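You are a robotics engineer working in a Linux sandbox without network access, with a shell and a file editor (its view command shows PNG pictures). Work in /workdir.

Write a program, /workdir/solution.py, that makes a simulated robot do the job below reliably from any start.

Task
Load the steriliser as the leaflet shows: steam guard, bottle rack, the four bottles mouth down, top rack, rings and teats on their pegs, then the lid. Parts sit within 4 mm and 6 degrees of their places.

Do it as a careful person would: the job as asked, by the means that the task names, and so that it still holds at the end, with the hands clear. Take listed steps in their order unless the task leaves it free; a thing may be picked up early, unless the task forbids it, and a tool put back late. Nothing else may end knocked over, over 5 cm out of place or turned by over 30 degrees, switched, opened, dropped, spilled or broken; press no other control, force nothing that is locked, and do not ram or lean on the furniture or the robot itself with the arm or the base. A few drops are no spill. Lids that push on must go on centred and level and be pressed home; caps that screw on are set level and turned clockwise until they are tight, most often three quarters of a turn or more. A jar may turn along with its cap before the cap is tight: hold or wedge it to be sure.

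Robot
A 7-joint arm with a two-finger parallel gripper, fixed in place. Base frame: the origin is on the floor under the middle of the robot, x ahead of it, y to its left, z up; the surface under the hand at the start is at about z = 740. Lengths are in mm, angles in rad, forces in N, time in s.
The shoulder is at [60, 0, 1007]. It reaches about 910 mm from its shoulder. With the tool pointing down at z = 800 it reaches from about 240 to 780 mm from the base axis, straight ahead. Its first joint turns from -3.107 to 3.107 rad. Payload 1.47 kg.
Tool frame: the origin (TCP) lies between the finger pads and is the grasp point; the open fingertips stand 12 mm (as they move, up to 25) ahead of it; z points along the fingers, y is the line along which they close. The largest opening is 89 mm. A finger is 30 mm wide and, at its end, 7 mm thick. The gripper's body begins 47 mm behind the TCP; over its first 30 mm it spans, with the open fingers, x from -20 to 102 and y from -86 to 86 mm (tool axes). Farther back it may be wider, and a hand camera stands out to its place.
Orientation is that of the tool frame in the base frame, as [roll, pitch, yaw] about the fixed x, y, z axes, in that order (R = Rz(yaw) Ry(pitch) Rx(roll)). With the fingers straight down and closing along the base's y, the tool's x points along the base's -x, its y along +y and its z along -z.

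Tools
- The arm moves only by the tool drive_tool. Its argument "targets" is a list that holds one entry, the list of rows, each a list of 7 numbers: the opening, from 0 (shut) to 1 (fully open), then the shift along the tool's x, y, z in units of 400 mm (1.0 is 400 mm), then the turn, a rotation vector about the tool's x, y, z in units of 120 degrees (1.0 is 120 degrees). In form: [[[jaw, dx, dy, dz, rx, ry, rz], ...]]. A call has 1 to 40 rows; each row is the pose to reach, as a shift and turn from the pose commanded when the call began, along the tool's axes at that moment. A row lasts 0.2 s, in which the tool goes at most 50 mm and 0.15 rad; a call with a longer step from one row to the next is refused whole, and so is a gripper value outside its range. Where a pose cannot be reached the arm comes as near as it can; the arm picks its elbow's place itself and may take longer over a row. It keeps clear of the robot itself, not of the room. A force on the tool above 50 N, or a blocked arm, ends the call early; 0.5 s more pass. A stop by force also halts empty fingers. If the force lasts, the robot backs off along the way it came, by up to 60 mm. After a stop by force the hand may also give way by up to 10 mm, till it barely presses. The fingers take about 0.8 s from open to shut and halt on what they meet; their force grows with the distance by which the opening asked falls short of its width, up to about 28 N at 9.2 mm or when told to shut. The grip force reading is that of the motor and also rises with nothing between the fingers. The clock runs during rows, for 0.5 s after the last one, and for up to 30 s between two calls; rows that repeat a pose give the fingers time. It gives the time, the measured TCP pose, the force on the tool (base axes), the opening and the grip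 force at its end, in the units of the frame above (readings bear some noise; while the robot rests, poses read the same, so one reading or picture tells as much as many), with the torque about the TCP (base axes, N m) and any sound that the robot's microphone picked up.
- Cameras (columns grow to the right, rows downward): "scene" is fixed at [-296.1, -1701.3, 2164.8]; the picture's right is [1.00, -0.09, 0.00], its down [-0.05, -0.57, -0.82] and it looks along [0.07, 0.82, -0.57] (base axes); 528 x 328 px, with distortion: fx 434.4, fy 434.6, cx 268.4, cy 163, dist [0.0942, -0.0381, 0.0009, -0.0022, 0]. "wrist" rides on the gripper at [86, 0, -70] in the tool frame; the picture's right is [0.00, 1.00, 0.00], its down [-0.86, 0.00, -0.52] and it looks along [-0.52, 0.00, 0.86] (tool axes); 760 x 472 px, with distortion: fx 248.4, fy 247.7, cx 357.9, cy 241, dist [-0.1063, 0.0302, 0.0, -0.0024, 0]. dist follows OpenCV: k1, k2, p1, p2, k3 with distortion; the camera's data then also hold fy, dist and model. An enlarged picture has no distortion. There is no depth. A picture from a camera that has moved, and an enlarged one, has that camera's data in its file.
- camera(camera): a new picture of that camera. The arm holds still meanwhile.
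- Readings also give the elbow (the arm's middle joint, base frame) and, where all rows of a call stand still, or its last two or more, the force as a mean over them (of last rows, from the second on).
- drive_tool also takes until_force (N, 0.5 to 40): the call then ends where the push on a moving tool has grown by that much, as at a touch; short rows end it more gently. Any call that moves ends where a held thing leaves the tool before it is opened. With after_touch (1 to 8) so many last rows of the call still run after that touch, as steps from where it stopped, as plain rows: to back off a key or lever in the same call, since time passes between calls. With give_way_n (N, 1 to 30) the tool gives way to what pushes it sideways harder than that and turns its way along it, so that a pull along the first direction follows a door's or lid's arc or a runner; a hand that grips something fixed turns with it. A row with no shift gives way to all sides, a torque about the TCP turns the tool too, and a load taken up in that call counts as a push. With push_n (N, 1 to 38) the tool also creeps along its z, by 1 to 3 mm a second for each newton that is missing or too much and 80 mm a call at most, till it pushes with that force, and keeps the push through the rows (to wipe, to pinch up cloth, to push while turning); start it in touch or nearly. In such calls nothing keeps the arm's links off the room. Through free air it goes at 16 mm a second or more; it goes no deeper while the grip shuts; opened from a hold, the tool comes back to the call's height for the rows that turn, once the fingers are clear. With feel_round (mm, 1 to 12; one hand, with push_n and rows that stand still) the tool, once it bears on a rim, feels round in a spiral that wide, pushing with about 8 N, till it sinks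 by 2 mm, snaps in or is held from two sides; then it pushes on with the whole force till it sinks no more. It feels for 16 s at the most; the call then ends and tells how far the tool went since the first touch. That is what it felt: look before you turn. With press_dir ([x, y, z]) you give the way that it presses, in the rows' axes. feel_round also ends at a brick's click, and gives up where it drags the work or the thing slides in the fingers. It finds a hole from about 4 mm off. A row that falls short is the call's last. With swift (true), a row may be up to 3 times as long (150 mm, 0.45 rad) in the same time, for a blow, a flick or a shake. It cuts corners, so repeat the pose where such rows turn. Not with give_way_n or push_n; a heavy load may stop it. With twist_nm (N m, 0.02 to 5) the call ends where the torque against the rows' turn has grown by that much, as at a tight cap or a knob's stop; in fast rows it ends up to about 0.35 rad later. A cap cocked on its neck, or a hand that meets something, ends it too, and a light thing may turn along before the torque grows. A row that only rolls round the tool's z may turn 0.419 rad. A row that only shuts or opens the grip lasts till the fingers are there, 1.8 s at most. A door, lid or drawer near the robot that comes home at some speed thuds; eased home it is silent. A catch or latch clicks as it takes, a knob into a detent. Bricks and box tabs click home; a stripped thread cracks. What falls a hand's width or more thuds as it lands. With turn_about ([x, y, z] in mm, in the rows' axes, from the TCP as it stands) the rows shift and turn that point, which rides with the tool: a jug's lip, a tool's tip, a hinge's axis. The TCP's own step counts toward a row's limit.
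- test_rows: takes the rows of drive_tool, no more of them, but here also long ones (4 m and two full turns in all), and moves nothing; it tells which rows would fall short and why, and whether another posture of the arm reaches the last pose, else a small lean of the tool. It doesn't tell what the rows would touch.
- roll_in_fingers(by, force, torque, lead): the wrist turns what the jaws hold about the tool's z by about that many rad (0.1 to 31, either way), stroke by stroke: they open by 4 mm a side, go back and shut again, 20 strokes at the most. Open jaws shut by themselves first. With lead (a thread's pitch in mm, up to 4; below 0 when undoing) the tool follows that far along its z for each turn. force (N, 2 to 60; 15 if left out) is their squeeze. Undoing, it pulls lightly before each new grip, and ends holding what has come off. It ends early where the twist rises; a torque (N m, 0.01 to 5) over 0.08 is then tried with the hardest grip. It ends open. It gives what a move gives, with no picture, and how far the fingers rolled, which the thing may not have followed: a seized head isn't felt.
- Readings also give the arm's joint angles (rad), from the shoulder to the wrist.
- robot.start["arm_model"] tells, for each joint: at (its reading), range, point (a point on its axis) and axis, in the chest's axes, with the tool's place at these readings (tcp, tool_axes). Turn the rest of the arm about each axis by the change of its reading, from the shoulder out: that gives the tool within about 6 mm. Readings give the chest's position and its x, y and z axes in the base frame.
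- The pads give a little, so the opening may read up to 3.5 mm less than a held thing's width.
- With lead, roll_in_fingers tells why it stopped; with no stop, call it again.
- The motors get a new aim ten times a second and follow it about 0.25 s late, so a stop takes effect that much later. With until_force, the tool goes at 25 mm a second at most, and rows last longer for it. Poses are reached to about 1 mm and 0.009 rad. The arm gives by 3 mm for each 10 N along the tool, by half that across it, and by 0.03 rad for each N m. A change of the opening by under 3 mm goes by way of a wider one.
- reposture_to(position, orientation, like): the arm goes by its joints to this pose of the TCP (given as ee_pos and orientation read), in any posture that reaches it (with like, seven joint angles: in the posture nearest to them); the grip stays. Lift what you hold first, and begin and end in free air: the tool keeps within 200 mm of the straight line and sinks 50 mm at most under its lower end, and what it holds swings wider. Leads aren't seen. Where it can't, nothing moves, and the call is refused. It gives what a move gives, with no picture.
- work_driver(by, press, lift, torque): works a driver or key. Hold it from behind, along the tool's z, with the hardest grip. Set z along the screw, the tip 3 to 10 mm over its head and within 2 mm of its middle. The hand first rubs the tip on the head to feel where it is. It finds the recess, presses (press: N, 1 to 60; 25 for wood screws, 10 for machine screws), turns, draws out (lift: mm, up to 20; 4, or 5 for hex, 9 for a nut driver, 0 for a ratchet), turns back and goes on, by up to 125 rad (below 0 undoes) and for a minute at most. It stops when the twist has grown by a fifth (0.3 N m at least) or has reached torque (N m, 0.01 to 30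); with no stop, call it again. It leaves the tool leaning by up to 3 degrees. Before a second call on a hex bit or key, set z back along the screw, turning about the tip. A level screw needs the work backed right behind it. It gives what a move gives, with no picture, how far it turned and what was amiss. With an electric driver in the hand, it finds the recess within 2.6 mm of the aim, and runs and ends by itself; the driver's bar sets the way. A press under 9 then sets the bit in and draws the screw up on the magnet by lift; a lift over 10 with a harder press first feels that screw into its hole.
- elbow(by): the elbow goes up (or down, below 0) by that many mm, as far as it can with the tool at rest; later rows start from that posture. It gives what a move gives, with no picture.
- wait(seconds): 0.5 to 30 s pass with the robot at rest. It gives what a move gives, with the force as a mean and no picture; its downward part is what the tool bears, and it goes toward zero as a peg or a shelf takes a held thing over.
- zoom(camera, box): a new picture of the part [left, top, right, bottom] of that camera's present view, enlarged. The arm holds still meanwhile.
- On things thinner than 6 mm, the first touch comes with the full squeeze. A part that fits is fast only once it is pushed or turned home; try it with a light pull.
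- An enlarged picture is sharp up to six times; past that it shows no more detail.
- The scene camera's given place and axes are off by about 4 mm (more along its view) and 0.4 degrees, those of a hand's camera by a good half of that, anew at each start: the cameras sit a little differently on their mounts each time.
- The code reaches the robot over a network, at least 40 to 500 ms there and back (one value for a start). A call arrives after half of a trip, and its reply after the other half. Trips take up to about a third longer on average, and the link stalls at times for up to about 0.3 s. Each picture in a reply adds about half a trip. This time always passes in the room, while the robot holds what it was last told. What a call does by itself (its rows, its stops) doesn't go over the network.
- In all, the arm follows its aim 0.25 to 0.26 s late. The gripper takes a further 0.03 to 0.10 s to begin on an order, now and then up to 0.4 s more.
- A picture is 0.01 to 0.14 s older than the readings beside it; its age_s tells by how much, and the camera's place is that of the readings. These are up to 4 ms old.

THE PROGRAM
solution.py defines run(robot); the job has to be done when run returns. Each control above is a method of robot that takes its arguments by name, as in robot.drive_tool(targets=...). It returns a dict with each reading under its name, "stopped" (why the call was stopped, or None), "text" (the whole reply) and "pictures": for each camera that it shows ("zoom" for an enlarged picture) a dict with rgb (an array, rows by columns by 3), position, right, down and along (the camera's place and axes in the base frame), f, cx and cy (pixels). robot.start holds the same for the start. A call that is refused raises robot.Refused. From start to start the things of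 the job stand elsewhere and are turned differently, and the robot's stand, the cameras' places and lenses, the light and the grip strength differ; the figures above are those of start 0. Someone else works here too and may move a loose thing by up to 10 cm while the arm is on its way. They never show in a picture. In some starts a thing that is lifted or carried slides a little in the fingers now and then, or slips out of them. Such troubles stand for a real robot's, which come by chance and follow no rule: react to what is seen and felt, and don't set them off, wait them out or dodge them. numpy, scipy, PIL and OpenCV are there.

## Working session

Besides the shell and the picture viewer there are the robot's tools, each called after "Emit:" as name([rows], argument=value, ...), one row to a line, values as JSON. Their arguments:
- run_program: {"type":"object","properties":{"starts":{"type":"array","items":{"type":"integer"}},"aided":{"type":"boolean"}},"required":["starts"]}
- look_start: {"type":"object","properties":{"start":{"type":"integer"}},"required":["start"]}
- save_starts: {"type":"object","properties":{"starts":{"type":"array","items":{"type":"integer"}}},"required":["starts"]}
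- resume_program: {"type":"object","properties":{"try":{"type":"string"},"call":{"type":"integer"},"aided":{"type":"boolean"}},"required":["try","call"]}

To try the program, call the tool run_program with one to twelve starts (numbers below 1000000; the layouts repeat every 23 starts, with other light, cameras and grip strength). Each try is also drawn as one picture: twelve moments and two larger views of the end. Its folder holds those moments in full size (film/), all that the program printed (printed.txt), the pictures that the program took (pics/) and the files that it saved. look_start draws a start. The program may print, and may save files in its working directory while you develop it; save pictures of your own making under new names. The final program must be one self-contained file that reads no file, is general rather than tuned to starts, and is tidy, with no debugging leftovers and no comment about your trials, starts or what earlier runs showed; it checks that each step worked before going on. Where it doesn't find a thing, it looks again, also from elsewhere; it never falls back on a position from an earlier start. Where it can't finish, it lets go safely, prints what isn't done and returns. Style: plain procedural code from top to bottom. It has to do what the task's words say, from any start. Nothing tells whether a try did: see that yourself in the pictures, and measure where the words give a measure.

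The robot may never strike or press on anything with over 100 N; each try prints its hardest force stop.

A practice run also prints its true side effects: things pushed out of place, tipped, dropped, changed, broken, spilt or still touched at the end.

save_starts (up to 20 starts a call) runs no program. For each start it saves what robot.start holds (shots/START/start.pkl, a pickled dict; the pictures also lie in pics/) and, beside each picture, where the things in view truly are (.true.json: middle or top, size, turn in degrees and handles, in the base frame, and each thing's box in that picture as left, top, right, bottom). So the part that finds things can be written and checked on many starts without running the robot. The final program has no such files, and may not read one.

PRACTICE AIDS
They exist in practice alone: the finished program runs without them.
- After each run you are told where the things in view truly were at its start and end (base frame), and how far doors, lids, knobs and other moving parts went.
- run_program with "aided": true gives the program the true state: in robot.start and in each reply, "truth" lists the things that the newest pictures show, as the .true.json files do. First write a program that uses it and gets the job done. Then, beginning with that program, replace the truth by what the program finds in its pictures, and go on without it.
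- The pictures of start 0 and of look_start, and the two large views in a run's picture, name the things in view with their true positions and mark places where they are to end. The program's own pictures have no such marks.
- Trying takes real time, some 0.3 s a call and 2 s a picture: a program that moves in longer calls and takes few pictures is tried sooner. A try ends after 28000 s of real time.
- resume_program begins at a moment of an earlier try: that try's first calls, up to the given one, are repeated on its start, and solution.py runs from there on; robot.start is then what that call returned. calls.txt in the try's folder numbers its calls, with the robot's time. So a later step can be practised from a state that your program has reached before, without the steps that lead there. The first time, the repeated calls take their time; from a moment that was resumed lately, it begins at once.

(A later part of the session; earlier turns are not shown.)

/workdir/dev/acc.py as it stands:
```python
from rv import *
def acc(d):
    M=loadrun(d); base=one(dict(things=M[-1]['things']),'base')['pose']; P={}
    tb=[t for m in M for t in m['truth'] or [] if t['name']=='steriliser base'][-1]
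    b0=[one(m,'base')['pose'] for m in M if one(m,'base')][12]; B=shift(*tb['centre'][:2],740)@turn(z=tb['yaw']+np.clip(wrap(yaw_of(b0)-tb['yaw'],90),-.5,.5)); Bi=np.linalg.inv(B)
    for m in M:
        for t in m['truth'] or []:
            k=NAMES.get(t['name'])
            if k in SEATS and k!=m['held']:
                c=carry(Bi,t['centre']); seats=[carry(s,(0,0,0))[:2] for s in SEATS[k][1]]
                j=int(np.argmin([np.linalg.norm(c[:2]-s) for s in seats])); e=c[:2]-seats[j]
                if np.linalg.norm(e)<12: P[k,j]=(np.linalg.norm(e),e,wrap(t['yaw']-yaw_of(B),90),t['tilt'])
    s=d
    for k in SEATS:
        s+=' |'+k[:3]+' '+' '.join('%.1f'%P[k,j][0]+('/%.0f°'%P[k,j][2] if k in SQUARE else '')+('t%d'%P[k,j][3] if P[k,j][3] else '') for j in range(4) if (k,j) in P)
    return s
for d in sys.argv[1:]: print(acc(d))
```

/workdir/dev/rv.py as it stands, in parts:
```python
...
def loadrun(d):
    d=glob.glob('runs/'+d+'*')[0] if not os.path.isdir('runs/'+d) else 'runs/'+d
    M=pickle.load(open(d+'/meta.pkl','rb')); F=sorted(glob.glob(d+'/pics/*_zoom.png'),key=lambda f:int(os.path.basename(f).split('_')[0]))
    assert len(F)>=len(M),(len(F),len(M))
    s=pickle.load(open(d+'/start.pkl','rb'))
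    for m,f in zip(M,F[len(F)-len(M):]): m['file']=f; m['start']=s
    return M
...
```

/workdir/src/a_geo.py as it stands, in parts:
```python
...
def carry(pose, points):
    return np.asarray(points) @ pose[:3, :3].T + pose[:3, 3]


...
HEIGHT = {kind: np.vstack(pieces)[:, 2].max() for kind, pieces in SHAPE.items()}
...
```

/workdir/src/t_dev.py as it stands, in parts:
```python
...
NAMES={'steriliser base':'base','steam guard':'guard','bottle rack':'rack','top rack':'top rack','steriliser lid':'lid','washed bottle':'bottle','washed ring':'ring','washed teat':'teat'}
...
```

Emit:
run_program(starts=[44,46,47,48,26,27,28,29,30,31,32,34], aided=true)

```text
start 44: the program ran to its end; ended at 881 s after 686 calls; force stops 0; side effects: none; picture: runs/015_start44/film.png
truly, at the start (base frame, mm): steriliser base middle [487.0, 158.0, 769.0], turned 89.0 degrees; steam guard middle [531.0, 349.0, 753.0], turned 73.0 degrees; bottle rack middle [359.0, 398.0, 817.0], turned -94.0 degrees; top rack middle [370.0, 574.0, 761.0], turned -94.0 degrees; steriliser lid middle [554.0, 549.0, 848.0], turned -94.0 degrees; washed bottle middle [322.0, 100.0, 796.0], turned -99.0 degrees; washed ring middle [651.0, 43.0, 750.0], turned 41.0 degrees; washed teat middle [474.0, -353.0, 758.0], turned -61.0 degrees; washed bottle middle [279.0, -82.0, 796.0], turned 10.0 degrees; washed ring middle [629.0, -318.0, 750.0], turned 34.0 degrees; washed teat middle [355.0, 232.0, 758.0], turned 180.0 degrees; washed bottle middle [617.0, -99.0, 796.0], turned 49.0 degrees; washed ring middle [521.0, -200.0, 754.0], turned -41.0 degrees; washed teat middle [287.0, -352.0, 758.0], turned 46.0 degrees; washed bottle middle [651.0, -181.0, 796.0], turned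 169.0 degrees; washed ring middle [409.0, -42.0, 754.0], turned 112.0 degrees
truly, at the end (base frame, mm): steriliser base middle [487.0, 158.0, 769.0], turned 89.0 degrees; bottle rack middle [487.0, 159.0, 863.0], turned 179.0 degrees; top rack middle [487.0, 159.0, 929.0], turned 178.0 degrees; steriliser lid middle [488.0, 159.0, 894.0], turned -91.0 degrees; washed bottle middle [445.0, 117.0, 851.0], turned -76.0 degrees; washed ring middle [439.0, 113.0, 926.0], turned 3.0 degrees; washed teat middle [433.0, 161.0, 934.0], turned -6.0 degrees; washed bottle middle [529.0, 116.0, 851.0], turned 27.0 degrees; washed ring middle [535.0, 205.0, 926.0], turned 27.0 degrees; washed teat middle [486.0, 104.0, 934.0], turned 27.0 degrees; washed ring middle [531.0, 111.0, 926.0], turned 72.0 degrees; washed teat middle [543.0, 157.0, 934.0], turned 77.0 degrees; washed ring middle [441.0, 207.0, 926.0], turned 159.0 degrees; washed teat middle [489.0, 214.0, 934.0], turned -13.0 degrees

start 46: the program ran to its end; ended at 838 s after 686 calls; force stops 0; side effects: none; picture: runs/015_start46/film.png
truly, at the start (base frame, mm): steriliser base middle [518.0, 214.0, 769.0], turned -86.0 degrees; steam guard middle [618.0, 390.0, 753.0], turned -120.0 degrees; bottle rack middle [405.0, 453.0, 817.0], turned -95.0 degrees; top rack middle [422.0, 628.0, 761.0], turned -95.0 degrees; steriliser lid middle [605.0, 598.0, 848.0], turned -95.0 degrees; washed bottle middle [689.0, 119.0, 796.0], turned 105.0 degrees; washed ring middle [693.0, -35.0, 750.0], turned -51.0 degrees; washed teat middle [318.0, -83.0, 758.0], turned -100.0 degrees; washed bottle middle [510.0, -135.0, 800.0], turned 153.0 degrees; washed ring middle [347.0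, 141.0, 750.0], turned 79.0 degrees; washed teat middle [327.0, -142.0, 758.0], turned -65.0 degrees; washed bottle middle [472.0, -330.0, 796.0], turned 151.0 degrees; washed ring middle [687.0, -297.0, 750.0], turned 135.0 degrees; washed teat middle [722.0, -111.0, 758.0], turned 143.0 degrees; washed bottle middle [340.0, -1.0, 796.0], turned -113.0 degrees; washed ring middle [725.0, -202.0, 750.0], turned 128.0 degrees
truly, at the end (base frame, mm): steriliser base middle [518.0, 214.0, 769.0], turned -86.0 degrees; bottle rack middle [518.0, 213.0, 863.0], turned -176.0 degrees; top rack middle [518.0, 213.0, 929.0], turned -175.0 degrees; steriliser lid middle [519.0, 215.0, 894.0], turned -86.0 degrees; washed bottle middle [565.0, 174.0, 851.0], turned 108.0 degrees; washed ring middle [467.0, 255.0, 926.0], turned 49.0 degrees; washed teat middle [522.0, 157.0, 934.0], turned -76.0 degrees; washed ring middle [570.0, 170.0, 926.0], turned 54.0 degrees; washed teat middle [572.0, 217.0, 934.0], turned 48.0 degrees; washed bottle middle [474.0, 252.0, 851.0], turned 178.0 degrees; washed ring middle [475.0, 163.0, 926.0], turned -161.0 degrees; washed teat middle [463.0, 209.0, 934.0], turned -127.0 degrees; washed bottle middle [480.0, 168.0, 851.0], turned -60.0 degrees; washed ring middle [563.0, 263.0, 926.0], turned 115.0 degrees; washed teat middle [514.0, 269.0, 934.0], turned -20.0 degrees

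start 47: the program ran to its end; ended at 993 s after 740 calls; force stops 0; side effects: none; picture: runs/015_start47/film.png
truly, at the start (base frame, mm): steriliser base middle [660.0, 161.0, 769.0], turned 100.0 degrees; steam guard middle [608.0, 364.0, 753.0], turned 86.0 degrees; bottle rack middle [468.0, 387.0, 817.0], turned -90.0 degrees; top rack middle [468.0, 563.0, 761.0], turned -90.0 degrees; steriliser lid middle [653.0, 550.0, 848.0], turned -90.0 degrees; washed bottle middle [410.0, 101.0, 796.0], turned -25.0 degrees; washed ring middle [393.0, 189.0, 750.0], turned -35.0 degrees; washed teat middle [575.0, -121.0, 762.0], turned -22.0 degrees; washed bottle middle [385.0, -5.0, 796.0], turned -16.0 degrees; washed ring middle [482.0, -89.0, 754.0], turned -130.0 degrees; washed teat middle [726.0, -193.0, 758.0], turned -24.0 degrees; washed bottle middle [382.0, -274.0, 796.0], turned -63.0 degrees; washed ring middle [751.0, -64.0, 750.0], turned -67.0 degrees; washed teat middle [797.0, -268.0, 758.0], turned 83.0 degrees; washed bottle middle [601.0, -350.0, 796.0], turned 112.0 degrees; washed ring middle [484.0, -367.0, 750.0], turned -145.0 degrees
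truly, at the end (base frame, mm): steriliser base middle [660.0, 161.0, 769.0], turned 100.0 degrees; bottle rack middle [659.0, 161.0, 863.0], turned -80.0 degrees; top rack middle [659.0, 162.0, 929.0], turned -170.0 degrees; steriliser lid middle [661.0, 160.0, 894.0], turned -80.0 degrees; washed bottle middle [625.0, 114.0, 851.0], turned 8.0 degrees; washed ring middle [713.0, 125.0, 926.0], turned -14.0 degrees; washed teat middle [605.0, 150.0, 934.0], turned -1.0 degrees; washed bottle middle [708.0, 128.0, 851.0], turned -55.0 degrees; washed ring middle [622.0, 106.0, 926.0], turned -137.0 degrees; washed teat middle [714.0, 172.0, 934.0], turned 9.0 degrees; washed bottle middle [611.0, 196.0, 851.0], turned -17.0 degrees; washed ring middle [604.0, 199.0, 926.0], turned -8.0 degrees; washed teat middle [650.0, 216.0, 934.0], turned 124.0 degrees; washed ring middle [698.0, 217.0, 926.0], turned -135.0 degrees; washed teat middle [670.0, 109.0, 934.0], turned 21.0 degrees

start 48: the program ran to its end; ended at 831 s after 695 calls; force stops 0; side effects: none; picture: runs/015_start48/film.png
truly, at the start (base frame, mm): steriliser base middle [544.0, 112.0, 769.0], turned -88.0 degrees; steam guard middle [657.0, 312.0, 753.0], turned -11.0 degrees; bottle rack middle [419.0, 333.0, 817.0], turned -89.0 degrees; top rack middle [418.0, 509.0, 761.0], turned -89.0 degrees; steriliser lid middle [603.0, 498.0, 848.0], turned -89.0 degrees; washed bottle middle [401.0, -61.0, 800.0], turned 170.0 degrees; washed ring middle [389.0, 154.0, 750.0], turned -129.0 degrees; washed teat middle [665.0, -95.0, 758.0], turned -30.0 degrees; washed bottle middle [495.0, -274.0, 800.0], turned -137.0 degrees; washed ring middle [497.0, -171.0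, 754.0], turned 37.0 degrees; washed bottle middle [580.0, -209.0, 800.0], turned -90.0 degrees; washed ring middle [711.0, -235.0, 750.0], turned -87.0 degrees; washed teat middle [673.0, -168.0, 758.0], turned 171.0 degrees; washed bottle middle [677.0, -23.0, 796.0], turned 5.0 degrees; washed ring middle [575.0, -401.0, 750.0], turned -104.0 degrees; washed teat middle [608.0, -29.0, 762.0], turned 56.0 degrees
truly, at the end (base frame, mm): steriliser base middle [544.0, 112.0, 769.0], turned -88.0 degrees; bottle rack middle [545.0, 111.0, 863.0], turned -88.0 degrees; top rack middle [545.0, 111.0, 929.0], turned -178.0 degrees; steriliser lid middle [544.0, 111.0, 894.0], turned -88.0 degrees; washed bottle middle [502.0, 151.0, 851.0], turned 177.0 degrees; washed ring middle [593.0, 65.0, 926.0], turned -121.0 degrees; washed teat middle [490.0, 110.0, 934.0], turned 69.0 degrees; washed ring middle [590.0, 159.0, 926.0], turned 20.0 degrees; washed teat middle [548.0, 57.0, 934.0], turned -36.0 degrees; washed bottle middle [505.0, 69.0, 851.0], turned -16.0 degrees; washed ring middle [497.0, 157.0, 926.0], turned -20.0 degrees; washed teat middle [600.0, 114.0, 934.0], turned -170.0 degrees; washed bottle middle [588.0, 70.0, 851.0], turned -42.0 degrees; washed ring middle [500.0, 64.0, 926.0], turned -107.0 degrees; washed teat middle [543.0, 166.0, 934.0], turned 165.0 degrees

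start 26: the program ran to its end; ended at 866 s after 646 calls; force stops 0; side effects: none; picture: runs/015_start26/film.png
truly, at the start (base frame, mm): steriliser base middle [309.0, 330.0, 769.0], turned 33.0 degrees; steam guard middle [297.0, 563.0, 753.0], turned 171.0 degrees; bottle rack middle [128.0, 463.0, 817.0], turned -45.0 degrees; top rack middle [4.0, 588.0, 761.0], turned -45.0 degrees; steriliser lid middle [144.0, 709.0, 848.0], turned -45.0 degrees; washed bottle middle [544.0, 194.0, 800.0], turned -82.0 degrees; washed ring middle [509.0, 413.0, 750.0], turned 131.0 degrees; washed teat middle [429.0, 481.0, 758.0], turned -140.0 degrees; washed bottle middle [355.0, 93.0, 796.0], turned 72.0 degrees; washed ring middle [610.0, 69.0, 754.0], turned -67.0 degrees; washed bottle middle [678.0, 328.0, 796.0], turned -50.0 degrees; washed ring middle [676.0, -68.0, 750.0], turned -111.0 degrees; washed teat middle [609.0, 169.0, 762.0], turned -46.0 degrees; washed bottle middle [789.0, 191.0, 796.0], turned 44.0 degrees; washed ring middle [431.0, 40.0, 750.0], turned 124.0 degrees; washed teat middle [587.0, 423.0, 758.0], turned -57.0 degrees
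truly, at the end (base frame, mm): steriliser base middle [309.0, 330.0, 769.0], turned 33.0 degrees; bottle rack middle [309.0, 330.0, 863.0], turned -57.0 degrees; top rack middle [309.0, 330.0, 929.0], turned -147.0 degrees; steriliser lid middle [309.0, 329.0, 894.0], turned -57.0 degrees; washed ring middle [323.0, 395.0, 926.0], turned 74.0 degrees; washed teat middle [263.0, 301.0, 934.0], turned -84.0 degrees; washed bottle middle [296.0, 272.0, 851.0], turned 128.0 degrees; washed ring middle [244.0, 344.0, 926.0], turned 55.0 degrees; washed teat middle [279.0, 377.0, 934.0], turned -87.0 degrees; washed bottle middle [367.0, 319.0, 851.0], turned -90.0 degrees; washed ring middle [294.0, 264.0, 926.0], turned -114.0 degrees; washed teat middle [340.0, 284.0, 934.0], turned -50.0 degrees; washed ring middle [374.0, 317.0, 926.0], turned 163.0 degrees; washed teat middle [354.0, 360.0, 934.0], turned -1.0 degrees

start 27: the program ran to its end; ended at 831 s after 632 calls; force stops 0; side effects: none; picture: runs/015_start27/film.png
truly, at the start (base frame, mm): steriliser base middle [451.0, 381.0, 769.0], turned -41.0 degrees; steam guard middle [276.0, 614.0, 753.0], turned -136.0 degrees; bottle rack middle [188.0, 479.0, 817.0], turned -45.0 degrees; top rack middle [62.0, 603.0, 761.0], turned -45.0 degrees; steriliser lid middle [201.0, 725.0, 848.0], turned -45.0 degrees; washed bottle middle [817.0, 306.0, 796.0], turned 88.0 degrees; washed ring middle [571.0, 209.0, 754.0], turned -41.0 degrees; washed teat middle [618.0, 262.0, 762.0], turned 89.0 degrees; washed bottle middle [648.0, 340.0, 796.0], turned -9.0 degrees; washed ring middle [540.0, 18.0, 750.0], turned -81.0 degrees; washed teat middle [358.0, 290.0, 758.0],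 turned 4.0 degrees; washed bottle middle [556.0, 478.0, 796.0], turned -50.0 degrees; washed ring middle [369.0, 204.0, 750.0], turned -46.0 degrees; washed bottle middle [773.0, 6.0, 796.0], turned 45.0 degrees; washed ring middle [871.0, 125.0, 750.0], turned 33.0 degrees; washed teat middle [639.0, 187.0, 762.0], turned 21.0 degrees
truly, at the end (base frame, mm): steriliser base middle [451.0, 381.0, 769.0], turned -41.0 degrees; bottle rack middle [450.0, 381.0, 863.0], turned -41.0 degrees; top rack middle [451.0, 381.0, 929.0], turned -132.0 degrees; steriliser lid middle [451.0, 382.0, 894.0], turned -41.0 degrees; washed ring middle [453.0, 314.0, 926.0], turned -47.0 degrees; washed teat middle [491.0, 343.0, 934.0], turned 154.0 degrees; washed bottle middle [455.0, 323.0, 851.0], turned 53.0 degrees; washed ring middle [384.0, 378.0, 926.0], turned -40.0 degrees; washed teat middle [414.0, 339.0, 934.0], turned -68.0 degrees; washed bottle middle [509.0, 385.0, 851.0], turned -49.0 degrees; washed ring middle [517.0, 383.0, 926.0], turned 31.0 degrees; washed teat middle [488.0, 423.0, 934.0], turned -135.0 degrees; washed bottle middle [391.0, 377.0, 851.0], turned 83.0 degrees; washed ring middle [447.0, 448.0, 926.0], turned 69.0 degrees; washed teat middle [410.0, 418.0, 934.0], turned 50.0 degrees

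start 28: the program ran to its end; ended at 903 s after 647 calls; force stops 0; side effects: none; picture: runs/015_start28/film.png
truly, at the start (base frame, mm): steriliser base middle [614.0, 236.0, 769.0], turned 176.0 degrees; steam guard middle [639.0, 460.0, 753.0], turned 8.0 degrees; bottle rack middle [418.0, 437.0, 817.0], turned -90.0 degrees; top rack middle [418.0, 613.0, 761.0], turned -90.0 degrees; steriliser lid middle [603.0, 600.0, 848.0], turned -90.0 degrees; washed bottle middle [688.0, 88.0, 796.0], turned -83.0 degrees; washed ring middle [476.0, -81.0, 754.0], turned 64.0 degrees; washed teat middle [596.0, -65.0, 762.0], turned -6.0 degrees; washed bottle middle [407.0, -203.0, 800.0], turned -12.0 degrees; washed ring middle [331.0, -40.0, 750.0], turned 0.0 degrees; washed teat middle [528.0, -192.0, 762.0], turned 115.0 degrees; washed bottle middle [327.0, 39.0, 796.0], turned -164.0 degrees; washed ring middle [682.0, -64.0, 750.0], turned 4.0 degrees; washed teat middle [434.0, -1.0, 762.0], turned 106.0 degrees; washed bottle middle [673.0, -268.0, 796.0], turned -94.0 degrees; washed ring middle [728.0, -159.0, 750.0], turned 13.0 degrees
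truly, at the end (base frame, mm): steriliser base middle [614.0, 236.0, 769.0], turned 176.0 degrees; bottle rack middle [612.0, 235.0, 863.0], turned 176.0 degrees; top rack middle [612.0, 235.0, 929.0], turned 176.0 degrees; steriliser lid middle [614.0, 235.0, 894.0], turned -94.0 degrees; washed bottle middle [566.0, 196.0, 851.0], turned -33.0 degrees; washed ring middle [569.0, 285.0, 926.0], turned 114.0 degrees; washed teat middle [617.0, 289.0, 934.0], turned 86.0 degrees; washed ring middle [662.0, 278.0, 926.0], turned -35.0 degrees; washed teat middle [667.0, 232.0, 934.0], turned -160.0 degrees; washed bottle middle [574.0, 280.0, 851.0], turned 174.0 degrees; washed ring middle [654.0, 185.0, 926.0], turned 17.0 degrees; washed teat middle [608.0, 180.0, 934.0], turned 113.0 degrees; washed bottle middle [651.0, 190.0, 851.0], turned -81.0 degrees; washed ring middle [562.0, 191.0, 926.0], turned -15.0 degrees; washed teat middle [558.0, 239.0, 934.0], turned -161.0 degrees

start 29: the program ran to its end; ended at 915 s after 761 calls; force stops 0; side effects: none; picture: runs/015_start29/film.png
truly, at the start (base frame, mm): steriliser base middle [379.0, 450.0, 769.0], turned -131.0 degrees; steam guard middle [303.0, 676.0, 753.0], turned 133.0 degrees; bottle rack middle [128.0, 534.0, 817.0], turned -45.0 degrees; top rack middle [4.0, 658.0, 761.0], turned -45.0 degrees; steriliser lid middle [144.0, 780.0, 848.0], turned -45.0 degrees; washed bottle middle [563.0, 494.0, 796.0], turned 51.0 degrees; washed ring middle [652.0, 367.0, 750.0], turned 85.0 degrees; washed teat middle [164.0, 360.0, 758.0], turned 131.0 degrees; washed bottle middle [296.0, 306.0, 796.0], turned 122.0 degrees; washed ring middle [658.0, 163.0, 754.0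], turned -48.0 degrees; washed teat middle [419.0, 303.0, 762.0], turned -127.0 degrees; washed bottle middle [752.0, 145.0, 796.0], turned 166.0 degrees; washed ring middle [673.0, -6.0, 750.0], turned -65.0 degrees; washed teat middle [458.0, 264.0, 762.0], turned 174.0 degrees; washed bottle middle [800.0, 348.0, 796.0], turned 73.0 degrees; washed ring middle [541.0, 338.0, 754.0], turned -46.0 degrees
truly, at the end (base frame, mm): steriliser base middle [379.0, 450.0, 769.0], turned -131.0 degrees; bottle rack middle [380.0, 449.0, 863.0], turned -41.0 degrees; top rack middle [380.0, 449.0, 929.0], turned -131.0 degrees; steriliser lid middle [380.0, 450.0, 894.0], turned -41.0 degrees; washed bottle middle [439.0, 453.0, 851.0], turned 53.0 degrees; washed ring middle [447.0, 454.0, 926.0], turned 139.0 degrees; washed teat middle [344.0, 408.0, 934.0], turned 8.0 degrees; washed bottle middle [384.0, 391.0, 851.0], turned -177.0 degrees; washed ring middle [315.0, 445.0, 926.0], turned -61.0 degrees; washed teat middle [421.0, 414.0, 934.0], turned -43.0 degrees; washed bottle middle [321.0, 446.0, 851.0], turned -175.0 degrees; washed ring middle [384.0, 382.0, 926.0], turned -58.0 degrees; washed teat middle [339.0, 488.0, 934.0], turned -163.0 degrees; washed ring middle [375.0, 517.0, 926.0], turned 9.0 degrees; washed teat middle [416.0, 491.0, 934.0], turned 41.0 degrees

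start 30: the program ran to its end; ended at 928 s after 663 calls; force stops 0; side effects: none; picture: runs/015_start30/film.png
truly, at the start (base frame, mm): steriliser base middle [346.0, 308.0, 769.0], turned 116.0 degrees; steam guard middle [274.0, 571.0, 753.0], turned -69.0 degrees; bottle rack middle [163.0, 428.0, 817.0], turned -45.0 degrees; top rack middle [39.0, 552.0, 761.0], turned -45.0 degrees; steriliser lid middle [179.0, 674.0, 848.0], turned -45.0 degrees; washed bottle middle [545.0, 221.0, 800.0], turned -101.0 degrees; washed ring middle [548.0, 428.0, 750.0], turned 9.0 degrees; washed teat middle [500.0, 148.0, 762.0], turned -118.0 degrees; washed bottle middle [618.0, 370.0, 796.0], turned 141.0 degrees; washed ring middle [687.0, 254.0, 750.0], turned 13.0 degrees; washed teat middle [539.0, -86.0, 758.0], turned 25.0 degrees; washed bottle middle [718.0, -35.0, 796.0], turned -138.0 degrees; washed ring middle [403.0, 73.0, 750.0], turned 108.0 degrees; washed teat middle [786.0, 12.0, 758.0], turned 121.0 degrees; washed bottle middle [857.0, 226.0, 796.0], turned 140.0 degrees; washed ring middle [478.0, -24.0, 750.0], turned 80.0 degrees
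truly, at the end (base frame, mm): steriliser base middle [346.0, 308.0, 769.0], turned 116.0 degrees; bottle rack middle [347.0, 310.0, 863.0], turned -64.0 degrees; top rack middle [347.0, 310.0, 929.0], turned -152.0 degrees; steriliser lid middle [347.0, 310.0, 894.0], turned -64.0 degrees; washed ring middle [328.0, 245.0, 926.0], turned 67.0 degrees; washed teat middle [298.0, 284.0, 934.0], turned -24.0 degrees; washed bottle middle [329.0, 254.0, 851.0], turned 178.0 degrees; washed ring middle [411.0, 291.0, 926.0], turned -48.0 degrees; washed teat middle [372.0, 262.0, 934.0], turned 68.0 degrees; washed ring middle [368.0, 373.0, 926.0], turned 58.0 degrees; washed teat middle [321.0, 359.0, 934.0], turned 161.0 degrees; washed bottle middle [403.0, 291.0, 851.0], turned -122.0 degrees; washed ring middle [284.0, 329.0, 926.0], turned 115.0 degrees; washed teat middle [397.0, 337.0, 934.0], turned -45.0 degrees

start 31: the program ran to its end; ended at 1123 s after 699 calls; force stops 0; side effects: none; picture: runs/015_start31/film.png
truly, at the start (base frame, mm): steriliser base middle [605.0, 126.0, 769.0], turned -12.0 degrees; steam guard middle [680.0, 358.0, 753.0], turned 85.0 degrees; bottle rack middle [470.0, 357.0, 817.0], turned -91.0 degrees; top rack middle [472.0, 533.0, 761.0], turned -91.0 degrees; steriliser lid middle [657.0, 517.0, 848.0], turned -91.0 degrees; washed bottle middle [390.0, 100.0, 796.0], turned -58.0 degrees; washed ring middle [570.0, -54.0, 754.0], turned -86.0 degrees; washed teat middle [445.0, 181.0, 758.0], turned -68.0 degrees; washed bottle middle [617.0, -169.0, 800.0], turned 152.0 degrees; washed ring middle [474.0, -143.0, 754.0], turned 103.0 degrees; washed teat middle [455.0, -346.0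, 758.0], turned 90.0 degrees; washed bottle middle [385.0, -288.0, 796.0], turned -107.0 degrees; washed ring middle [749.0, -139.0, 750.0], turned -38.0 degrees; washed teat middle [697.0, -240.0, 758.0], turned -119.0 degrees; washed bottle middle [742.0, -398.0, 796.0], turned 67.0 degrees; washed ring middle [390.0, -141.0, 750.0], turned -47.0 degrees
truly, at the end (base frame, mm): steriliser base middle [605.0, 126.0, 769.0], turned -12.0 degrees; bottle rack middle [606.0, 125.0, 863.0], turned -102.0 degrees; top rack middle [606.0, 125.0, 929.0], turned 167.0 degrees; steriliser lid middle [606.0, 125.0, 894.0], turned -102.0 degrees; washed bottle middle [557.0, 91.0, 851.0], turned -46.0 degrees; washed ring middle [550.0, 90.0, 926.0], turned -117.0 degrees; washed teat middle [618.0, 179.0, 934.0], turned -131.0 degrees; washed bottle middle [575.0, 174.0, 851.0], turned 152.0 degrees; washed ring middle [662.0, 161.0, 926.0], turned 66.0 degrees; washed teat middle [554.0, 138.0, 934.0], turned -149.0 degrees; washed bottle middle [638.0, 75.0, 851.0], turned -83.0 degrees; washed ring middle [641.0, 68.0, 926.0], turned -27.0 degrees; washed teat middle [661.0, 113.0, 934.0], turned -30.0 degrees; washed ring middle [571.0, 182.0, 926.0], turned -25.0 degrees; washed teat middle [594.0, 73.0, 934.0], turned -178.0 degrees

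start 32: the program ran to its end; ended at 772 s after 645 calls; force stops 0; side effects: none; picture: runs/015_start32/film.png
truly, at the start (base frame, mm): steriliser base middle [428.0, 74.0, 769.0], turned 76.0 degrees; steam guard middle [627.0, 28.0, 749.0], turned 113.0 degrees; bottle rack middle [408.0, 292.0, 817.0], turned -90.0 degrees; top rack middle [409.0, 468.0, 761.0], turned -90.0 degrees; steriliser lid middle [590.0, 344.0, 848.0], turned -95.0 degrees; washed bottle middle [523.0, -269.0, 800.0], turned -140.0 degrees; washed ring middle [336.0, -215.0, 750.0], turned -18.0 degrees; washed teat middle [508.0, -184.0, 762.0], turned 49.0 degrees; washed bottle middle [696.0, -422.0, 796.0], turned 152.0 degrees; washed ring middle [676.0, -65.0, 750.0], turned 13.0 degrees; washed bottle middle [417.0, -87.0, 800.0], turned 132.0 degrees; washed ring middle [419.0, -280.0, 754.0], turned -150.0 degrees; washed teat middle [325.0, -116.0, 758.0], turned 72.0 degrees; washed bottle middle [706.0, -238.0, 796.0], turned -117.0 degrees; washed ring middle [441.0, -167.0, 754.0], turned 169.0 degrees; rack tray middle [505.0, 380.0, 746.0], turned -90.0 degrees
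truly, at the end (base frame, mm): steriliser base middle [428.0, 74.0, 769.0], turned 76.0 degrees; bottle rack middle [428.0, 75.0, 863.0], turned -104.0 degrees; top rack middle [428.0, 75.0, 929.0], turned 165.0 degrees; steriliser lid middle [428.0, 75.0, 894.0], turned -104.0 degrees; washed bottle middle [377.0, 43.0, 851.0], turned -76.0 degrees; washed ring middle [461.0, 18.0, 926.0], turned 9.0 degrees; washed teat middle [481.0, 62.0, 934.0], turned 77.0 degrees; washed ring middle [371.0, 43.0, 926.0], turned 41.0 degrees; washed teat middle [415.0, 21.0, 934.0], turned 51.0 degrees; washed bottle middle [457.0, 24.0, 851.0], turned 117.0 degrees; washed ring middle [486.0, 109.0, 926.0], turned -158.0 degrees; washed teat middle [375.0, 88.0, 934.0], turned 148.0 degrees; washed ring middle [395.0, 132.0, 926.0], turned -133.0 degrees; washed teat middle [442.0, 127.0, 934.0], turned 14.0 degrees

start 34: the program ran to its end; ended at 850 s after 658 calls; force stops 0; side effects: none; picture: runs/015_start34/film.png
truly, at the start (base frame, mm): steriliser base middle [483.0, 84.0, 769.0], turned -89.0 degrees; steam guard middle [522.0, 334.0, 753.0], turned -125.0 degrees; bottle rack middle [373.0, 308.0, 817.0], turned -88.0 degrees; top rack middle [367.0, 484.0, 761.0], turned -88.0 degrees; steriliser lid middle [552.0, 477.0, 848.0], turned -88.0 degrees; washed bottle middle [633.0, -14.0, 796.0], turned 127.0 degrees; washed ring middle [274.0, -230.0, 750.0], turned -82.0 degrees; washed teat middle [323.0, 150.0, 758.0], turned -71.0 degrees; washed bottle middle [410.0, -185.0, 800.0], turned 123.0 degrees; washed ring middle [653.0, -201.0, 750.0], turned -20.0 degrees; washed teat middle [329.0, 25.0, 758.0], turned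 64.0 degrees; washed bottle middle [371.0, -329.0, 800.0], turned -169.0 degrees; washed ring middle [461.0, -445.0, 750.0], turned 178.0 degrees; washed teat middle [273.0, -164.0, 758.0], turned 29.0 degrees; washed bottle middle [290.0, -327.0, 796.0], turned -154.0 degrees; washed ring middle [719.0, -294.0, 750.0], turned 150.0 degrees
truly, at the end (base frame, mm): steriliser base middle [483.0, 84.0, 769.0], turned -89.0 degrees; bottle rack middle [482.0, 82.0, 863.0], turned -89.0 degrees; top rack middle [482.0, 82.0, 929.0], turned -180.0 degrees; steriliser lid middle [483.0, 83.0, 894.0], turned -89.0 degrees; washed bottle middle [524.0, 41.0, 851.0], turned 82.0 degrees; washed ring middle [435.0, 34.0, 926.0], turned -70.0 degrees; washed teat middle [427.0, 82.0, 934.0], turned -77.0 degrees; washed ring middle [435.0, 129.0, 926.0], turned -37.0 degrees; washed teat middle [482.0, 137.0, 934.0], turned 131.0 degrees; washed ring middle [529.0, 128.0, 926.0], turned -168.0 degrees; washed teat middle [483.0, 26.0, 934.0], turned 67.0 degrees; washed bottle middle [440.0, 39.0, 851.0], turned -52.0 degrees; washed ring middle [529.0, 36.0, 926.0], turned -168.0 degrees; washed teat middle [537.0, 83.0, 934.0], turned -63.0 degrees
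```

```bash
cd /workdir; export OMP_NUM_THREADS=1; R=$(ls runs | grep 015_); python dev/acc.py $R | cut -c10-; for d in $R; do echo "== $d"; grep "False\|check_seat None\|STOP\|Traceback\|> take_stock\|> feel_in\|put_back" runs/$d/log.txt | grep -v "it sank" | tail -n +2 | cut -c1-110; done; python dev/events.py $R | grep -v " new " | cut -c1-120 | awk '/^015/{d=$1;next}{print d,$0}' | cut -c10-
```

```text
26 |gua 1.0 |rac 0.0/0° |bot 1.0 1.3 0.1 1.9 |top 0.0/0° |rin 0.4 1.3 0.4 1.4 |tea 1.5 0.7 0.8 1.5 |lid 1.0/0°
27 |gua 1.0 |rac 1.0/-0° |bot 1.3 0.9 0.9 1.3 |top 0.0/-1° |rin 3.0 2.1 1.3 3.1 |tea 2.8 1.4 1.2 1.2 |lid 1.0/-0°
28 |gua 1.0 |rac 2.2/0° |bot 3.2 1.8 2.2 1.8 |top 2.2/0° |rin 2.3 2.8 3.2 2.4 |tea 1.9 2.1 2.3 |lid 1.0/0°
29 |gua 0.0 |rac 1.4/-0° |bot 0.9 1.4 0.9 1.3 |top 1.4/-0° |rin 1.7 1.0 1.8 2.3 |tea 1.2 0.5 2.5 |lid 1.0/-0°
30 |gua 0.0 |rac 2.2/0° |bot 1.5 3.5 3.0 2.4 |top 2.2/2° |rin 1.4 5.7 4.2 2.4 |tea 1.9 4.3 1.7 |lid 2.2/0°
31 |gua 1.0 |rac 1.4/-0° |bot 2.2 3.0 3.2 1.4 |top 1.4/-1° |rin 1.8 0.8 2.3 2.3 |tea 2.7 2.9 1.8 |lid 1.4/-0°
32 |gua 1.0 |rac 1.0/0° |bot 0.4 0.6 1.7 0.6 |top 1.0/-1° |rin 1.4 1.5 3.0 1.3 |tea 0.6 0.6 0.6 1.5 |lid 1.0/0°
34 |gua 1.4 |rac 2.2/-0° |bot 2.5 2.8 3.3 2.9 |top 2.2/-1° |rin 2.6 1.2 3.8 2.8 |tea 3.2 2.0 1.4 |lid 1.0/-0°
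44 |gua 1.0 |rac 1.0/-0° |bot 1.5 0.7 0.8 1.6 |top 1.0/-1° |rin 1.4 2.4 1.4 0.7 |tea 1.0 2.5 1.0 |lid 1.4/-0°
46 |gua 1.0 |rac 1.0/-0° |bot 2.3 1.7 1.3 1.1 |top 1.0/1° |rin 1.7 2.3 2.3 0.6 |tea 2.2 1.5 0.8 |lid 1.4/-0°
47 |gua 1.4 |rac 1.0/0° |bot 0.8 1.6 1.4 2.8 |top 1.4/0° |rin 1.8 2.7 0.9 1.8 |tea 1.1 1.9 1.8 |lid 1.4/0°
48 |gua 1.0 |rac 1.4/-0° |bot 1.6 2.6 2.1 1.5 |top 1.4/-0° |rin 1.8 1.7 1.8 1.4 |tea 2.0 1.4 1.0 1.0 |lid 1.0/-0°
== 015_start26
== 015_start27
== 015_start28
== 015_start29
 134 #92  p24  < take False F [0.2, -0.3, 0.5] op 20.7
 134 #92  p24  > take_stock 
 525 #426 p90  < check_seat False F [0.3, 0.6, 0.0] op 88.9
 668 #550 p114 < take False F [-0.2, -0.8, -0.1] op 44.5
 668 #550 p114 > take_stock 
== 015_start30
== 015_start31
 563 #339 p61  > feel_in 
== 015_start32
== 015_start34
 412 #309 p61  > feel_in 
== 015_start44
 151 #108 p24  < take False F [0.7, -0.5, 0.7] op 20.8
 151 #108 p24  > take_stock 
 437 #346 p74  > feel_in 
 832 #664 p136 > feel_in 
== 015_start46
 358 #284 p55  < take False F [0.1, 1.0, -0.2] op 88.9
 358 #284 p55  > take_stock 
 438 #348 p70  > feel_in 
== 015_start47
 786 #584 p107 < take False F [-1.3, 0.0, 0.3] op 44.5
 786 #584 p107 > take_stock 
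== 015_start48
 133 #93  p22  < take False F [0.3, 0.8, 0.3] op 44.4
 133 #93  p22  > take_stock 
29   p24 in hand rack [  1.9   0.6 -24.9] tilt 0
29   p45 in hand bottle [ 1.2  0.6 -2.3] tilt 1
29   p46 in hand bottle [ 2.   0.8 -2.1] tilt 2
30   p53 in hand bottle [ 0.8 -0.4  4.7] tilt 1
30   p54 in hand bottle [0.1 0.7 4.7] tilt 0
31   p18 in hand guard [-0.5  0.6 -2.4] tilt 0
31   p19 in hand guard [-0.1  0.4 -2.7] tilt 1
44   p24 in hand rack [  1.2  -0.7 -24.5] tilt 0
44   p45 in hand bottle [-0.1  0.4 -3.7] tilt 0
44   p46 in hand bottle [-0.1  0.3 -3.3] tilt 0
47   p121 in hand teat [0.8 0.6 2.4] tilt 1
48   p44 in hand bottle [ 0.8  0.6 -3.1] tilt 0
48   p78 in hand ring [ 0.5  0.2 -4.3] tilt 2
48   p79 in hand ring [ 0.3  0.5 -4.1] tilt 2
```

```bash
cd /workdir && export OMP_NUM_THREADS=1; grep "top rack g\|top rack find_stack\|top rack put" runs/015_start30/log.txt | cut -c1-120; echo; grep -B12 -A1 "check_seat False" runs/015_start29/log.txt | cut -c1-130; for d in 29 46 47 48; do grep -B2 "take False" runs/015_start$d/log.txt | grep fit | cut -c1-130; done; grep -B9 -A5 " > feel_in" runs/015_start44/log.txt | tail -15 | cut -c1-130
```

```text
 457 #306 p61    fit top rack put q0.87 d [-0.2  0.1  0. ] [-0.1 -0.2 -0.1] true[ 0.1 -0.4 -0.5] tilt 0
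 457 #306 p61    fit top rack put q0.86 d [-0.2  0.1  5. ] [-0.1 -0.2 -0.1] true[ 0.1 -0.4 -0.4] tilt 0
 474 #319 p62    fit top rack g q1.00 d [-0.2  0.3  0. ] [0. 0. 0.] true[ 0.4 -0.1  0. ] tilt 0
 474 #319 p62    fit top rack g q1.00 d [-0.2  0.3  0. ] [-0.1  0.1 -0. ] true[ 0.4 -0.1  0. ] tilt 0
 504 #341 p67    fit top rack find_stack q0.59 d [ 0.5 -0.1  0. ] [0.  0.  2.1] true[-0.1 -0.  -0. ] tilt 0
 562 #386 p74    fit top rack find_stack q0.78 d [-0.3 -0.4  0.1] [ 0.  0. -1.] true[ 0.2  0.4 -0.1] tilt 0
 613 #426 p81    fit top rack find_stack q0.85 d [-0.4  0.2  0. ] [0.  0.  0.2] true[ 0.6  0.2 -0.1] tilt 0
 658 #461 p88    fit top rack find_stack q0.72 d [ 0.6 -0.  -0. ] [0.  0.  0.1] true[ 0.   0.2 -0.1] tilt 0
 699 #491 p95    fit top rack find_stack q0.89 d [ 0.4  0.2 -0. ] [ 0.   0.  -0.2] true[-0.4 -0.  -0.1] tilt 0
 750 #530 p102   fit top rack find_stack q0.87 d [-0.3 -0.1  0.1] [0.  0.  0.1] true[-0.1  0.1 -0.2] tilt 0
 802 #572 p109   fit top rack find_stack q0.72 d [ 0.2  0.2 -0.1] [0.  0.  0.2] true[-0.2 -0.1 -0.2] tilt 0
 849 #607 p116   fit top rack find_stack q0.70 d [ 0.1 -0.2  0.1] [0.  0.  0.3] true[-0.3  0.1 -0.3] tilt 0

 507 #407 p87    fit top rack find_stack q1.00 d [ 0.  -0.5  0.2] [ 0.  0. -0.] true[-0.6  0.4 -0.1] tilt 0
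 509 #410 p88    fit ring put q1.00 d [-0.1  0.  -0.1] [ 0.1 -0.  -0. ] true[-0.3 -0.4 -0.6] tilt 1
 514 #416 p88  > lower 
 517 #418 p88  < lower 0.17307379828082503 F [-0.6, 0.2, 1.2] op 41.2
 517 #418 p88  < put True F [-0.6, 0.2, 1.2] op 41.2
 517 #418 p88  > let_go 
 520 #420 p88  < let_go None F [0.3, -0.3, -0.6] op 50.9
 520 #420 p88  > check_seat ring[314.7 444.2 916.3]
 522 #423 p89    fit ring g q0.96 d [-0.2  3.9  0. ] [0. 0. 0.] true[ 0.5 -0.1 -0.6] tilt 0
 522 #423 p89    fit ring g q0.96 d [0.  3.9 0.3] [ 0.4 -0.4  0. ] true[ 0.4 -0.1 -0.9] tilt 0
 525 #426 p90    fit ring g q1.00 d [-0.1  4.   0. ] [0. 0. 0.] true[ 0.4 -0.2 -0.6] tilt 0
 525 #426 p90    fit ring g q1.00 d [-0.1  4.1 -1.5] [0.3 0.3 0. ] true[ 0.4 -0.2  0.9] tilt 0
 525 #426 p90  < check_seat False F [0.3, 0.6, 0.0] op 88.9
 525 #426 p90  > take ring[314.6 448.2 916.1]
 659 #541 p113   fit teat still_there q0.84 d [-0.2 -0.1 -0. ] [0. 0. 0.] true[ 0.5  0.6 -0.3] tilt 0
 666 #549 p114   fit teat still_there q0.00 d [0. 0. 0.] [0. 0. 0.] true[56.5 56.6 -0.3] tilt 0
 777 #575 p106   fit teat still_there q1.00 d [ 0.1 -0.   0.1] [0. 0. 0.] true[0.2 0.2 0.5] tilt 0
 785 #583 p107   fit teat still_there q0.00 d [0. 0. 0.] [0. 0. 0.] true[-73.8   3.2   0.5] tilt 0
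 130 #90  p21    fit rack still_there q0.95 d [ 0.3 -0.1  0.1] [ 0.  0. -0.] true[-0.1  0.4  1.1] tilt 0
 133 #93  p22    fit rack still_there q0.22 d [ 1.  -5.  -0.5] [0.  0.  0.2] true[29.  -0.6  1.6] tilt 0
 811 #653 p135   fit lid take q0.63 d [1.7 0.8 1.8] [ 0.4 -1.2  0.4] true[ 0.8 -1.2  8.9] tilt 0
 811 #653 p135 < take True F [-0.2, -0.4, -3.2] op 31.1
 811 #653 p135 > put lid[552.6 551.1 767.8]
 817 #656 p136   fit lid put q0.83 d [1.2 0.8 0.2] [ 0.3 -0.4 -0. ] true[-0.6 -0.4 -0.6] tilt 0
 817 #656 p136   fit lid put q0.78 d [1.  1.2 3.4] [ 0.1 -0.9 -0.3] true[ 0.5 -1.2  1.2] tilt 0
 817 #656 p136   fit lid put q0.76 d [1.9 2.  2.9] [ 0.4 -0.6 -0.1] true[-0.9 -1.4  6.7] tilt 0
 817 #656 p136   fit lid put q0.71 d [2.1 2.4 5. ] [ 1.1 -0.4 -0. ] true[-1.6 -0.6  9.7] tilt 0
 822 #662 p136 > lower 
 832 #664 p136 < lower 6.289522744918941 F [0.5, -0.5, -1.9] op 31.1
 832 #664 p136 > feel_in 
 850 #666 p136 < feel_in None F [-5.0, -5.6, 5.5] op 31.1
 856 #669 p137   fit lid put q0.53 d [-1.8 -3.7  1.4] [-0.9  0.7 -0.5] true[-0.9  1.3 -6.9] tilt 1
 856 #669 p137   fit lid put q0.79 d [-0.4 -1.7 -1. ] [-0.4 -0.2  1.6] true[-0.5  0.1  0.4] tilt 1
 856 #669 p137   fit lid put q0.76 d [-0.4 -1.4  2.9] [-0.5 -0.   1.6] true[-0.8 -0.4  1.6] tilt 1
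 856 #669 p137   fit lid put q0.69 d [-0.4 -0.4  2. ] [-0.5  0.1  0.3] true[-1.1 -1.3  7.4] tilt 1
```

```bash
cd /workdir && export OMP_NUM_THREADS=1; cat > dev/yaw.py <<'E'
from rv import *
for d in sys.argv[1:]:
    M=loadrun(d); last=None; s=d
    for i,m in enumerate(M):
        T=[t for t in m['truth'] or [] if t['name']=='top rack' and t['centre'][2]>900 and m['held']!='top rack']
        if T:
            k=(T[0]['yaw'],T[0]['tilt'],T[0]['centre'][:2])
            if k!=last: s+=' | p%d %s/%s %s'%(i,m['tag'][:4],m['held'],k)
            last=k
    print(s)
E
python dev/yaw.py 015_start30 015_start29 014_start39 014_start19 014_start33 015_start27; python dev/rv.py "015_start30:67:top rack" "015_start29:87:top rack" 015_start29:88:ring 015_start29:89:ring 015_start44:136:lid 015_start44:137:lid
```

```text
015_start30 | p62 chec/None (-154.0, 0, [347.0, 310.0]) | p69 chec/None (-153.0, 0, [347.0, 310.0]) | p83 chec/None (-152.0, 0, [347.0, 310.0]) | p90 chec/None (-153.0, 0, [347.0, 310.0]) | p111 chec/None (-152.0, 0, [347.0, 310.0])
015_start29 | p75 chec/None (-131.0, 0, [381.0, 449.0]) | p82 chec/None (-131.0, 0, [380.0, 449.0]) | p89 chec/None (-133.0, 0, [380.0, 449.0]) | p137 chec/None (-131.0, 0, [380.0, 449.0])
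014_start39 | p62 chec/None (165.0, 0, [574.0, 72.0]) | p69 chec/None (165.0, 0, [573.0, 72.0]) | p76 chec/None (165.0, 0, [574.0, 71.0]) | p83 chec/None (165.0, 0, [573.0, 71.0]) | p90 chec/None (167.0, 0, [573.0, 72.0]) | p111 chec/None (166.0, 0, [573.0, 72.0]) | p118 chec/None (166.0, 0, [573.0, 71.0])
014_start19 | p62 chec/None (-115.0, 0, [331.0, 359.0]) | p69 chec/None (-115.0, 0, [329.0, 359.0]) | p76 chec/None (-115.0, 0, [331.0, 360.0]) | p83 chec/None (-116.0, 0, [331.0, 359.0]) | p90 chec/None (-116.0, 0, [330.0, 360.0]) | p97 chec/None (-115.0, 0, [330.0, 360.0]) | p104 chec/None (-117.0, 0, [331.0, 360.0]) | p111 chec/None (-117.0, 0, [331.0, 359.0]) | p118 chec/None (-117.0, 0, [331.0, 360.0])
014_start33 | p62 chec/None (-141.0, 0, [433.0, 381.0]) | p69 chec/None (-140.0, 0, [433.0, 381.0]) | p83 chec/None (-141.0, 0, [433.0, 380.0]) | p97 chec/None (-141.0, 0, [433.0, 381.0]) | p104 chec/None (-141.0, 0, [433.0, 380.0]) | p118 chec/None (-141.0, 0, [433.0, 381.0])
015_start27 | p62 chec/None (-130.0, 0, [450.0, 381.0]) | p83 chec/None (-132.0, 0, [450.0, 381.0]) | p97 chec/None (-133.0, 0, [450.0, 381.0]) | p104 chec/None (-132.0, 0, [451.0, 381.0])
```

View /workdir/view/a.png

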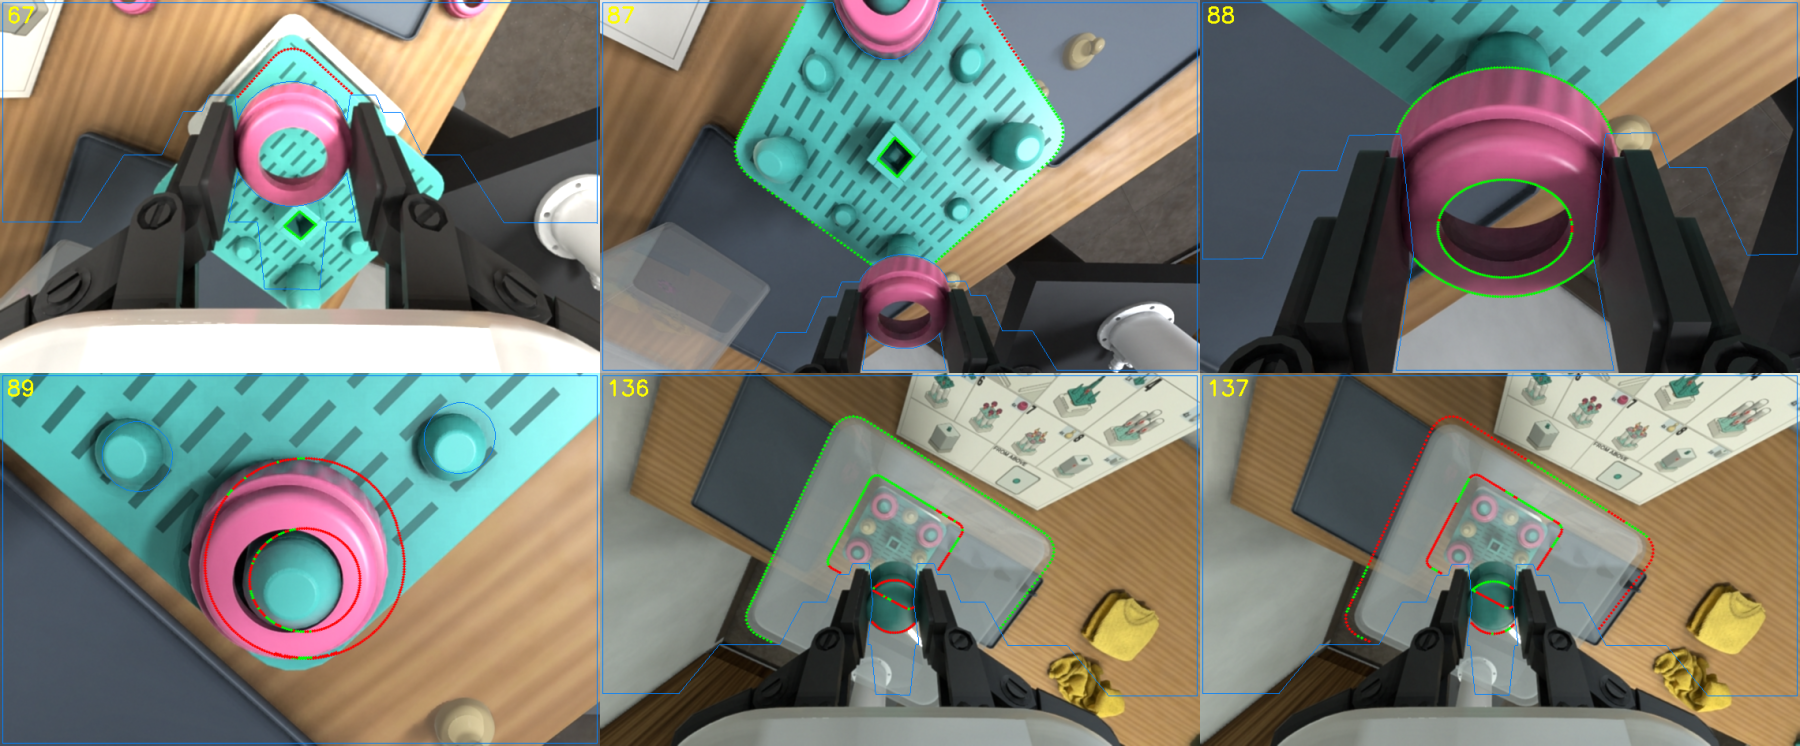

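```bash
cd /workdir && export OMP_NUM_THREADS=1; cat > dev/slides.py <<'E'
from rv import *
for d in sys.argv[1:]:
    M=loadrun(d); s=d[4:]+':'; n=0; i=0
    while i<len(M):
        if M[i]['held'] and not M[i-1]['held']:
            n+=1; k=M[i]['held']; g=M[i]['grip']; j=i; out=[]
            while j<len(M) and M[j]['held']:
                c=carry(M[j]['tool']@g,(0,0,HEIGHT[k]/2)); T=[t for t in M[j]['truth'] or [] if NAMES.get(t['name'])==k]
                if T:
                    t=min(T,key=lambda t:np.linalg.norm(t['centre']-c)); e=np.array(t['centre'])-c
                    if np.linalg.norm(e)<45: out.append(e[2])
                j+=1
            if out and (min(out)<-2 or j-i<2): s+=' [%d %s %s%s]'%(n,k,' '.join('%.0f'%o for o in out),' LOST' if j-i<2 else '')
            i=j
        else: i+=1
    print(s)
E
python dev/slides.py $(ls runs | grep "^01[345]_")
```

```text
start10: [2 rack 1 LOST] [3 rack -24 LOST] [9 top rack -0 LOST]
start14:
start15: [16 lid -1 -7]
start16:
start17: [5 bottle 0 0 -1 -6 -5 -6] [11 ring -25 LOST] [17 lid -1 -11]
start18:
start19:
start20: [1 guard -0 -5 -5] [7 top rack -0 -5 -5] [16 lid -0 -6]
start21:
start22:
start33:
start39:
start26:
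start27:
start28:
start29: [2 rack -24 LOST] [4 bottle 1 -2 -2] [13 ring -0 -4 -3]
start30:
start31: [1 guard -0 -2 -3] [16 lid -0 -5]
start32:
start34:
start44: [2 rack -24 LOST] [4 bottle 0 -4 -3] [17 lid 1 0 -5 -5]
start46:
start47: [16 lid -6 -7]
start48: [3 bottle 0 -2 -3] [8 ring -1 -5 -5]
```

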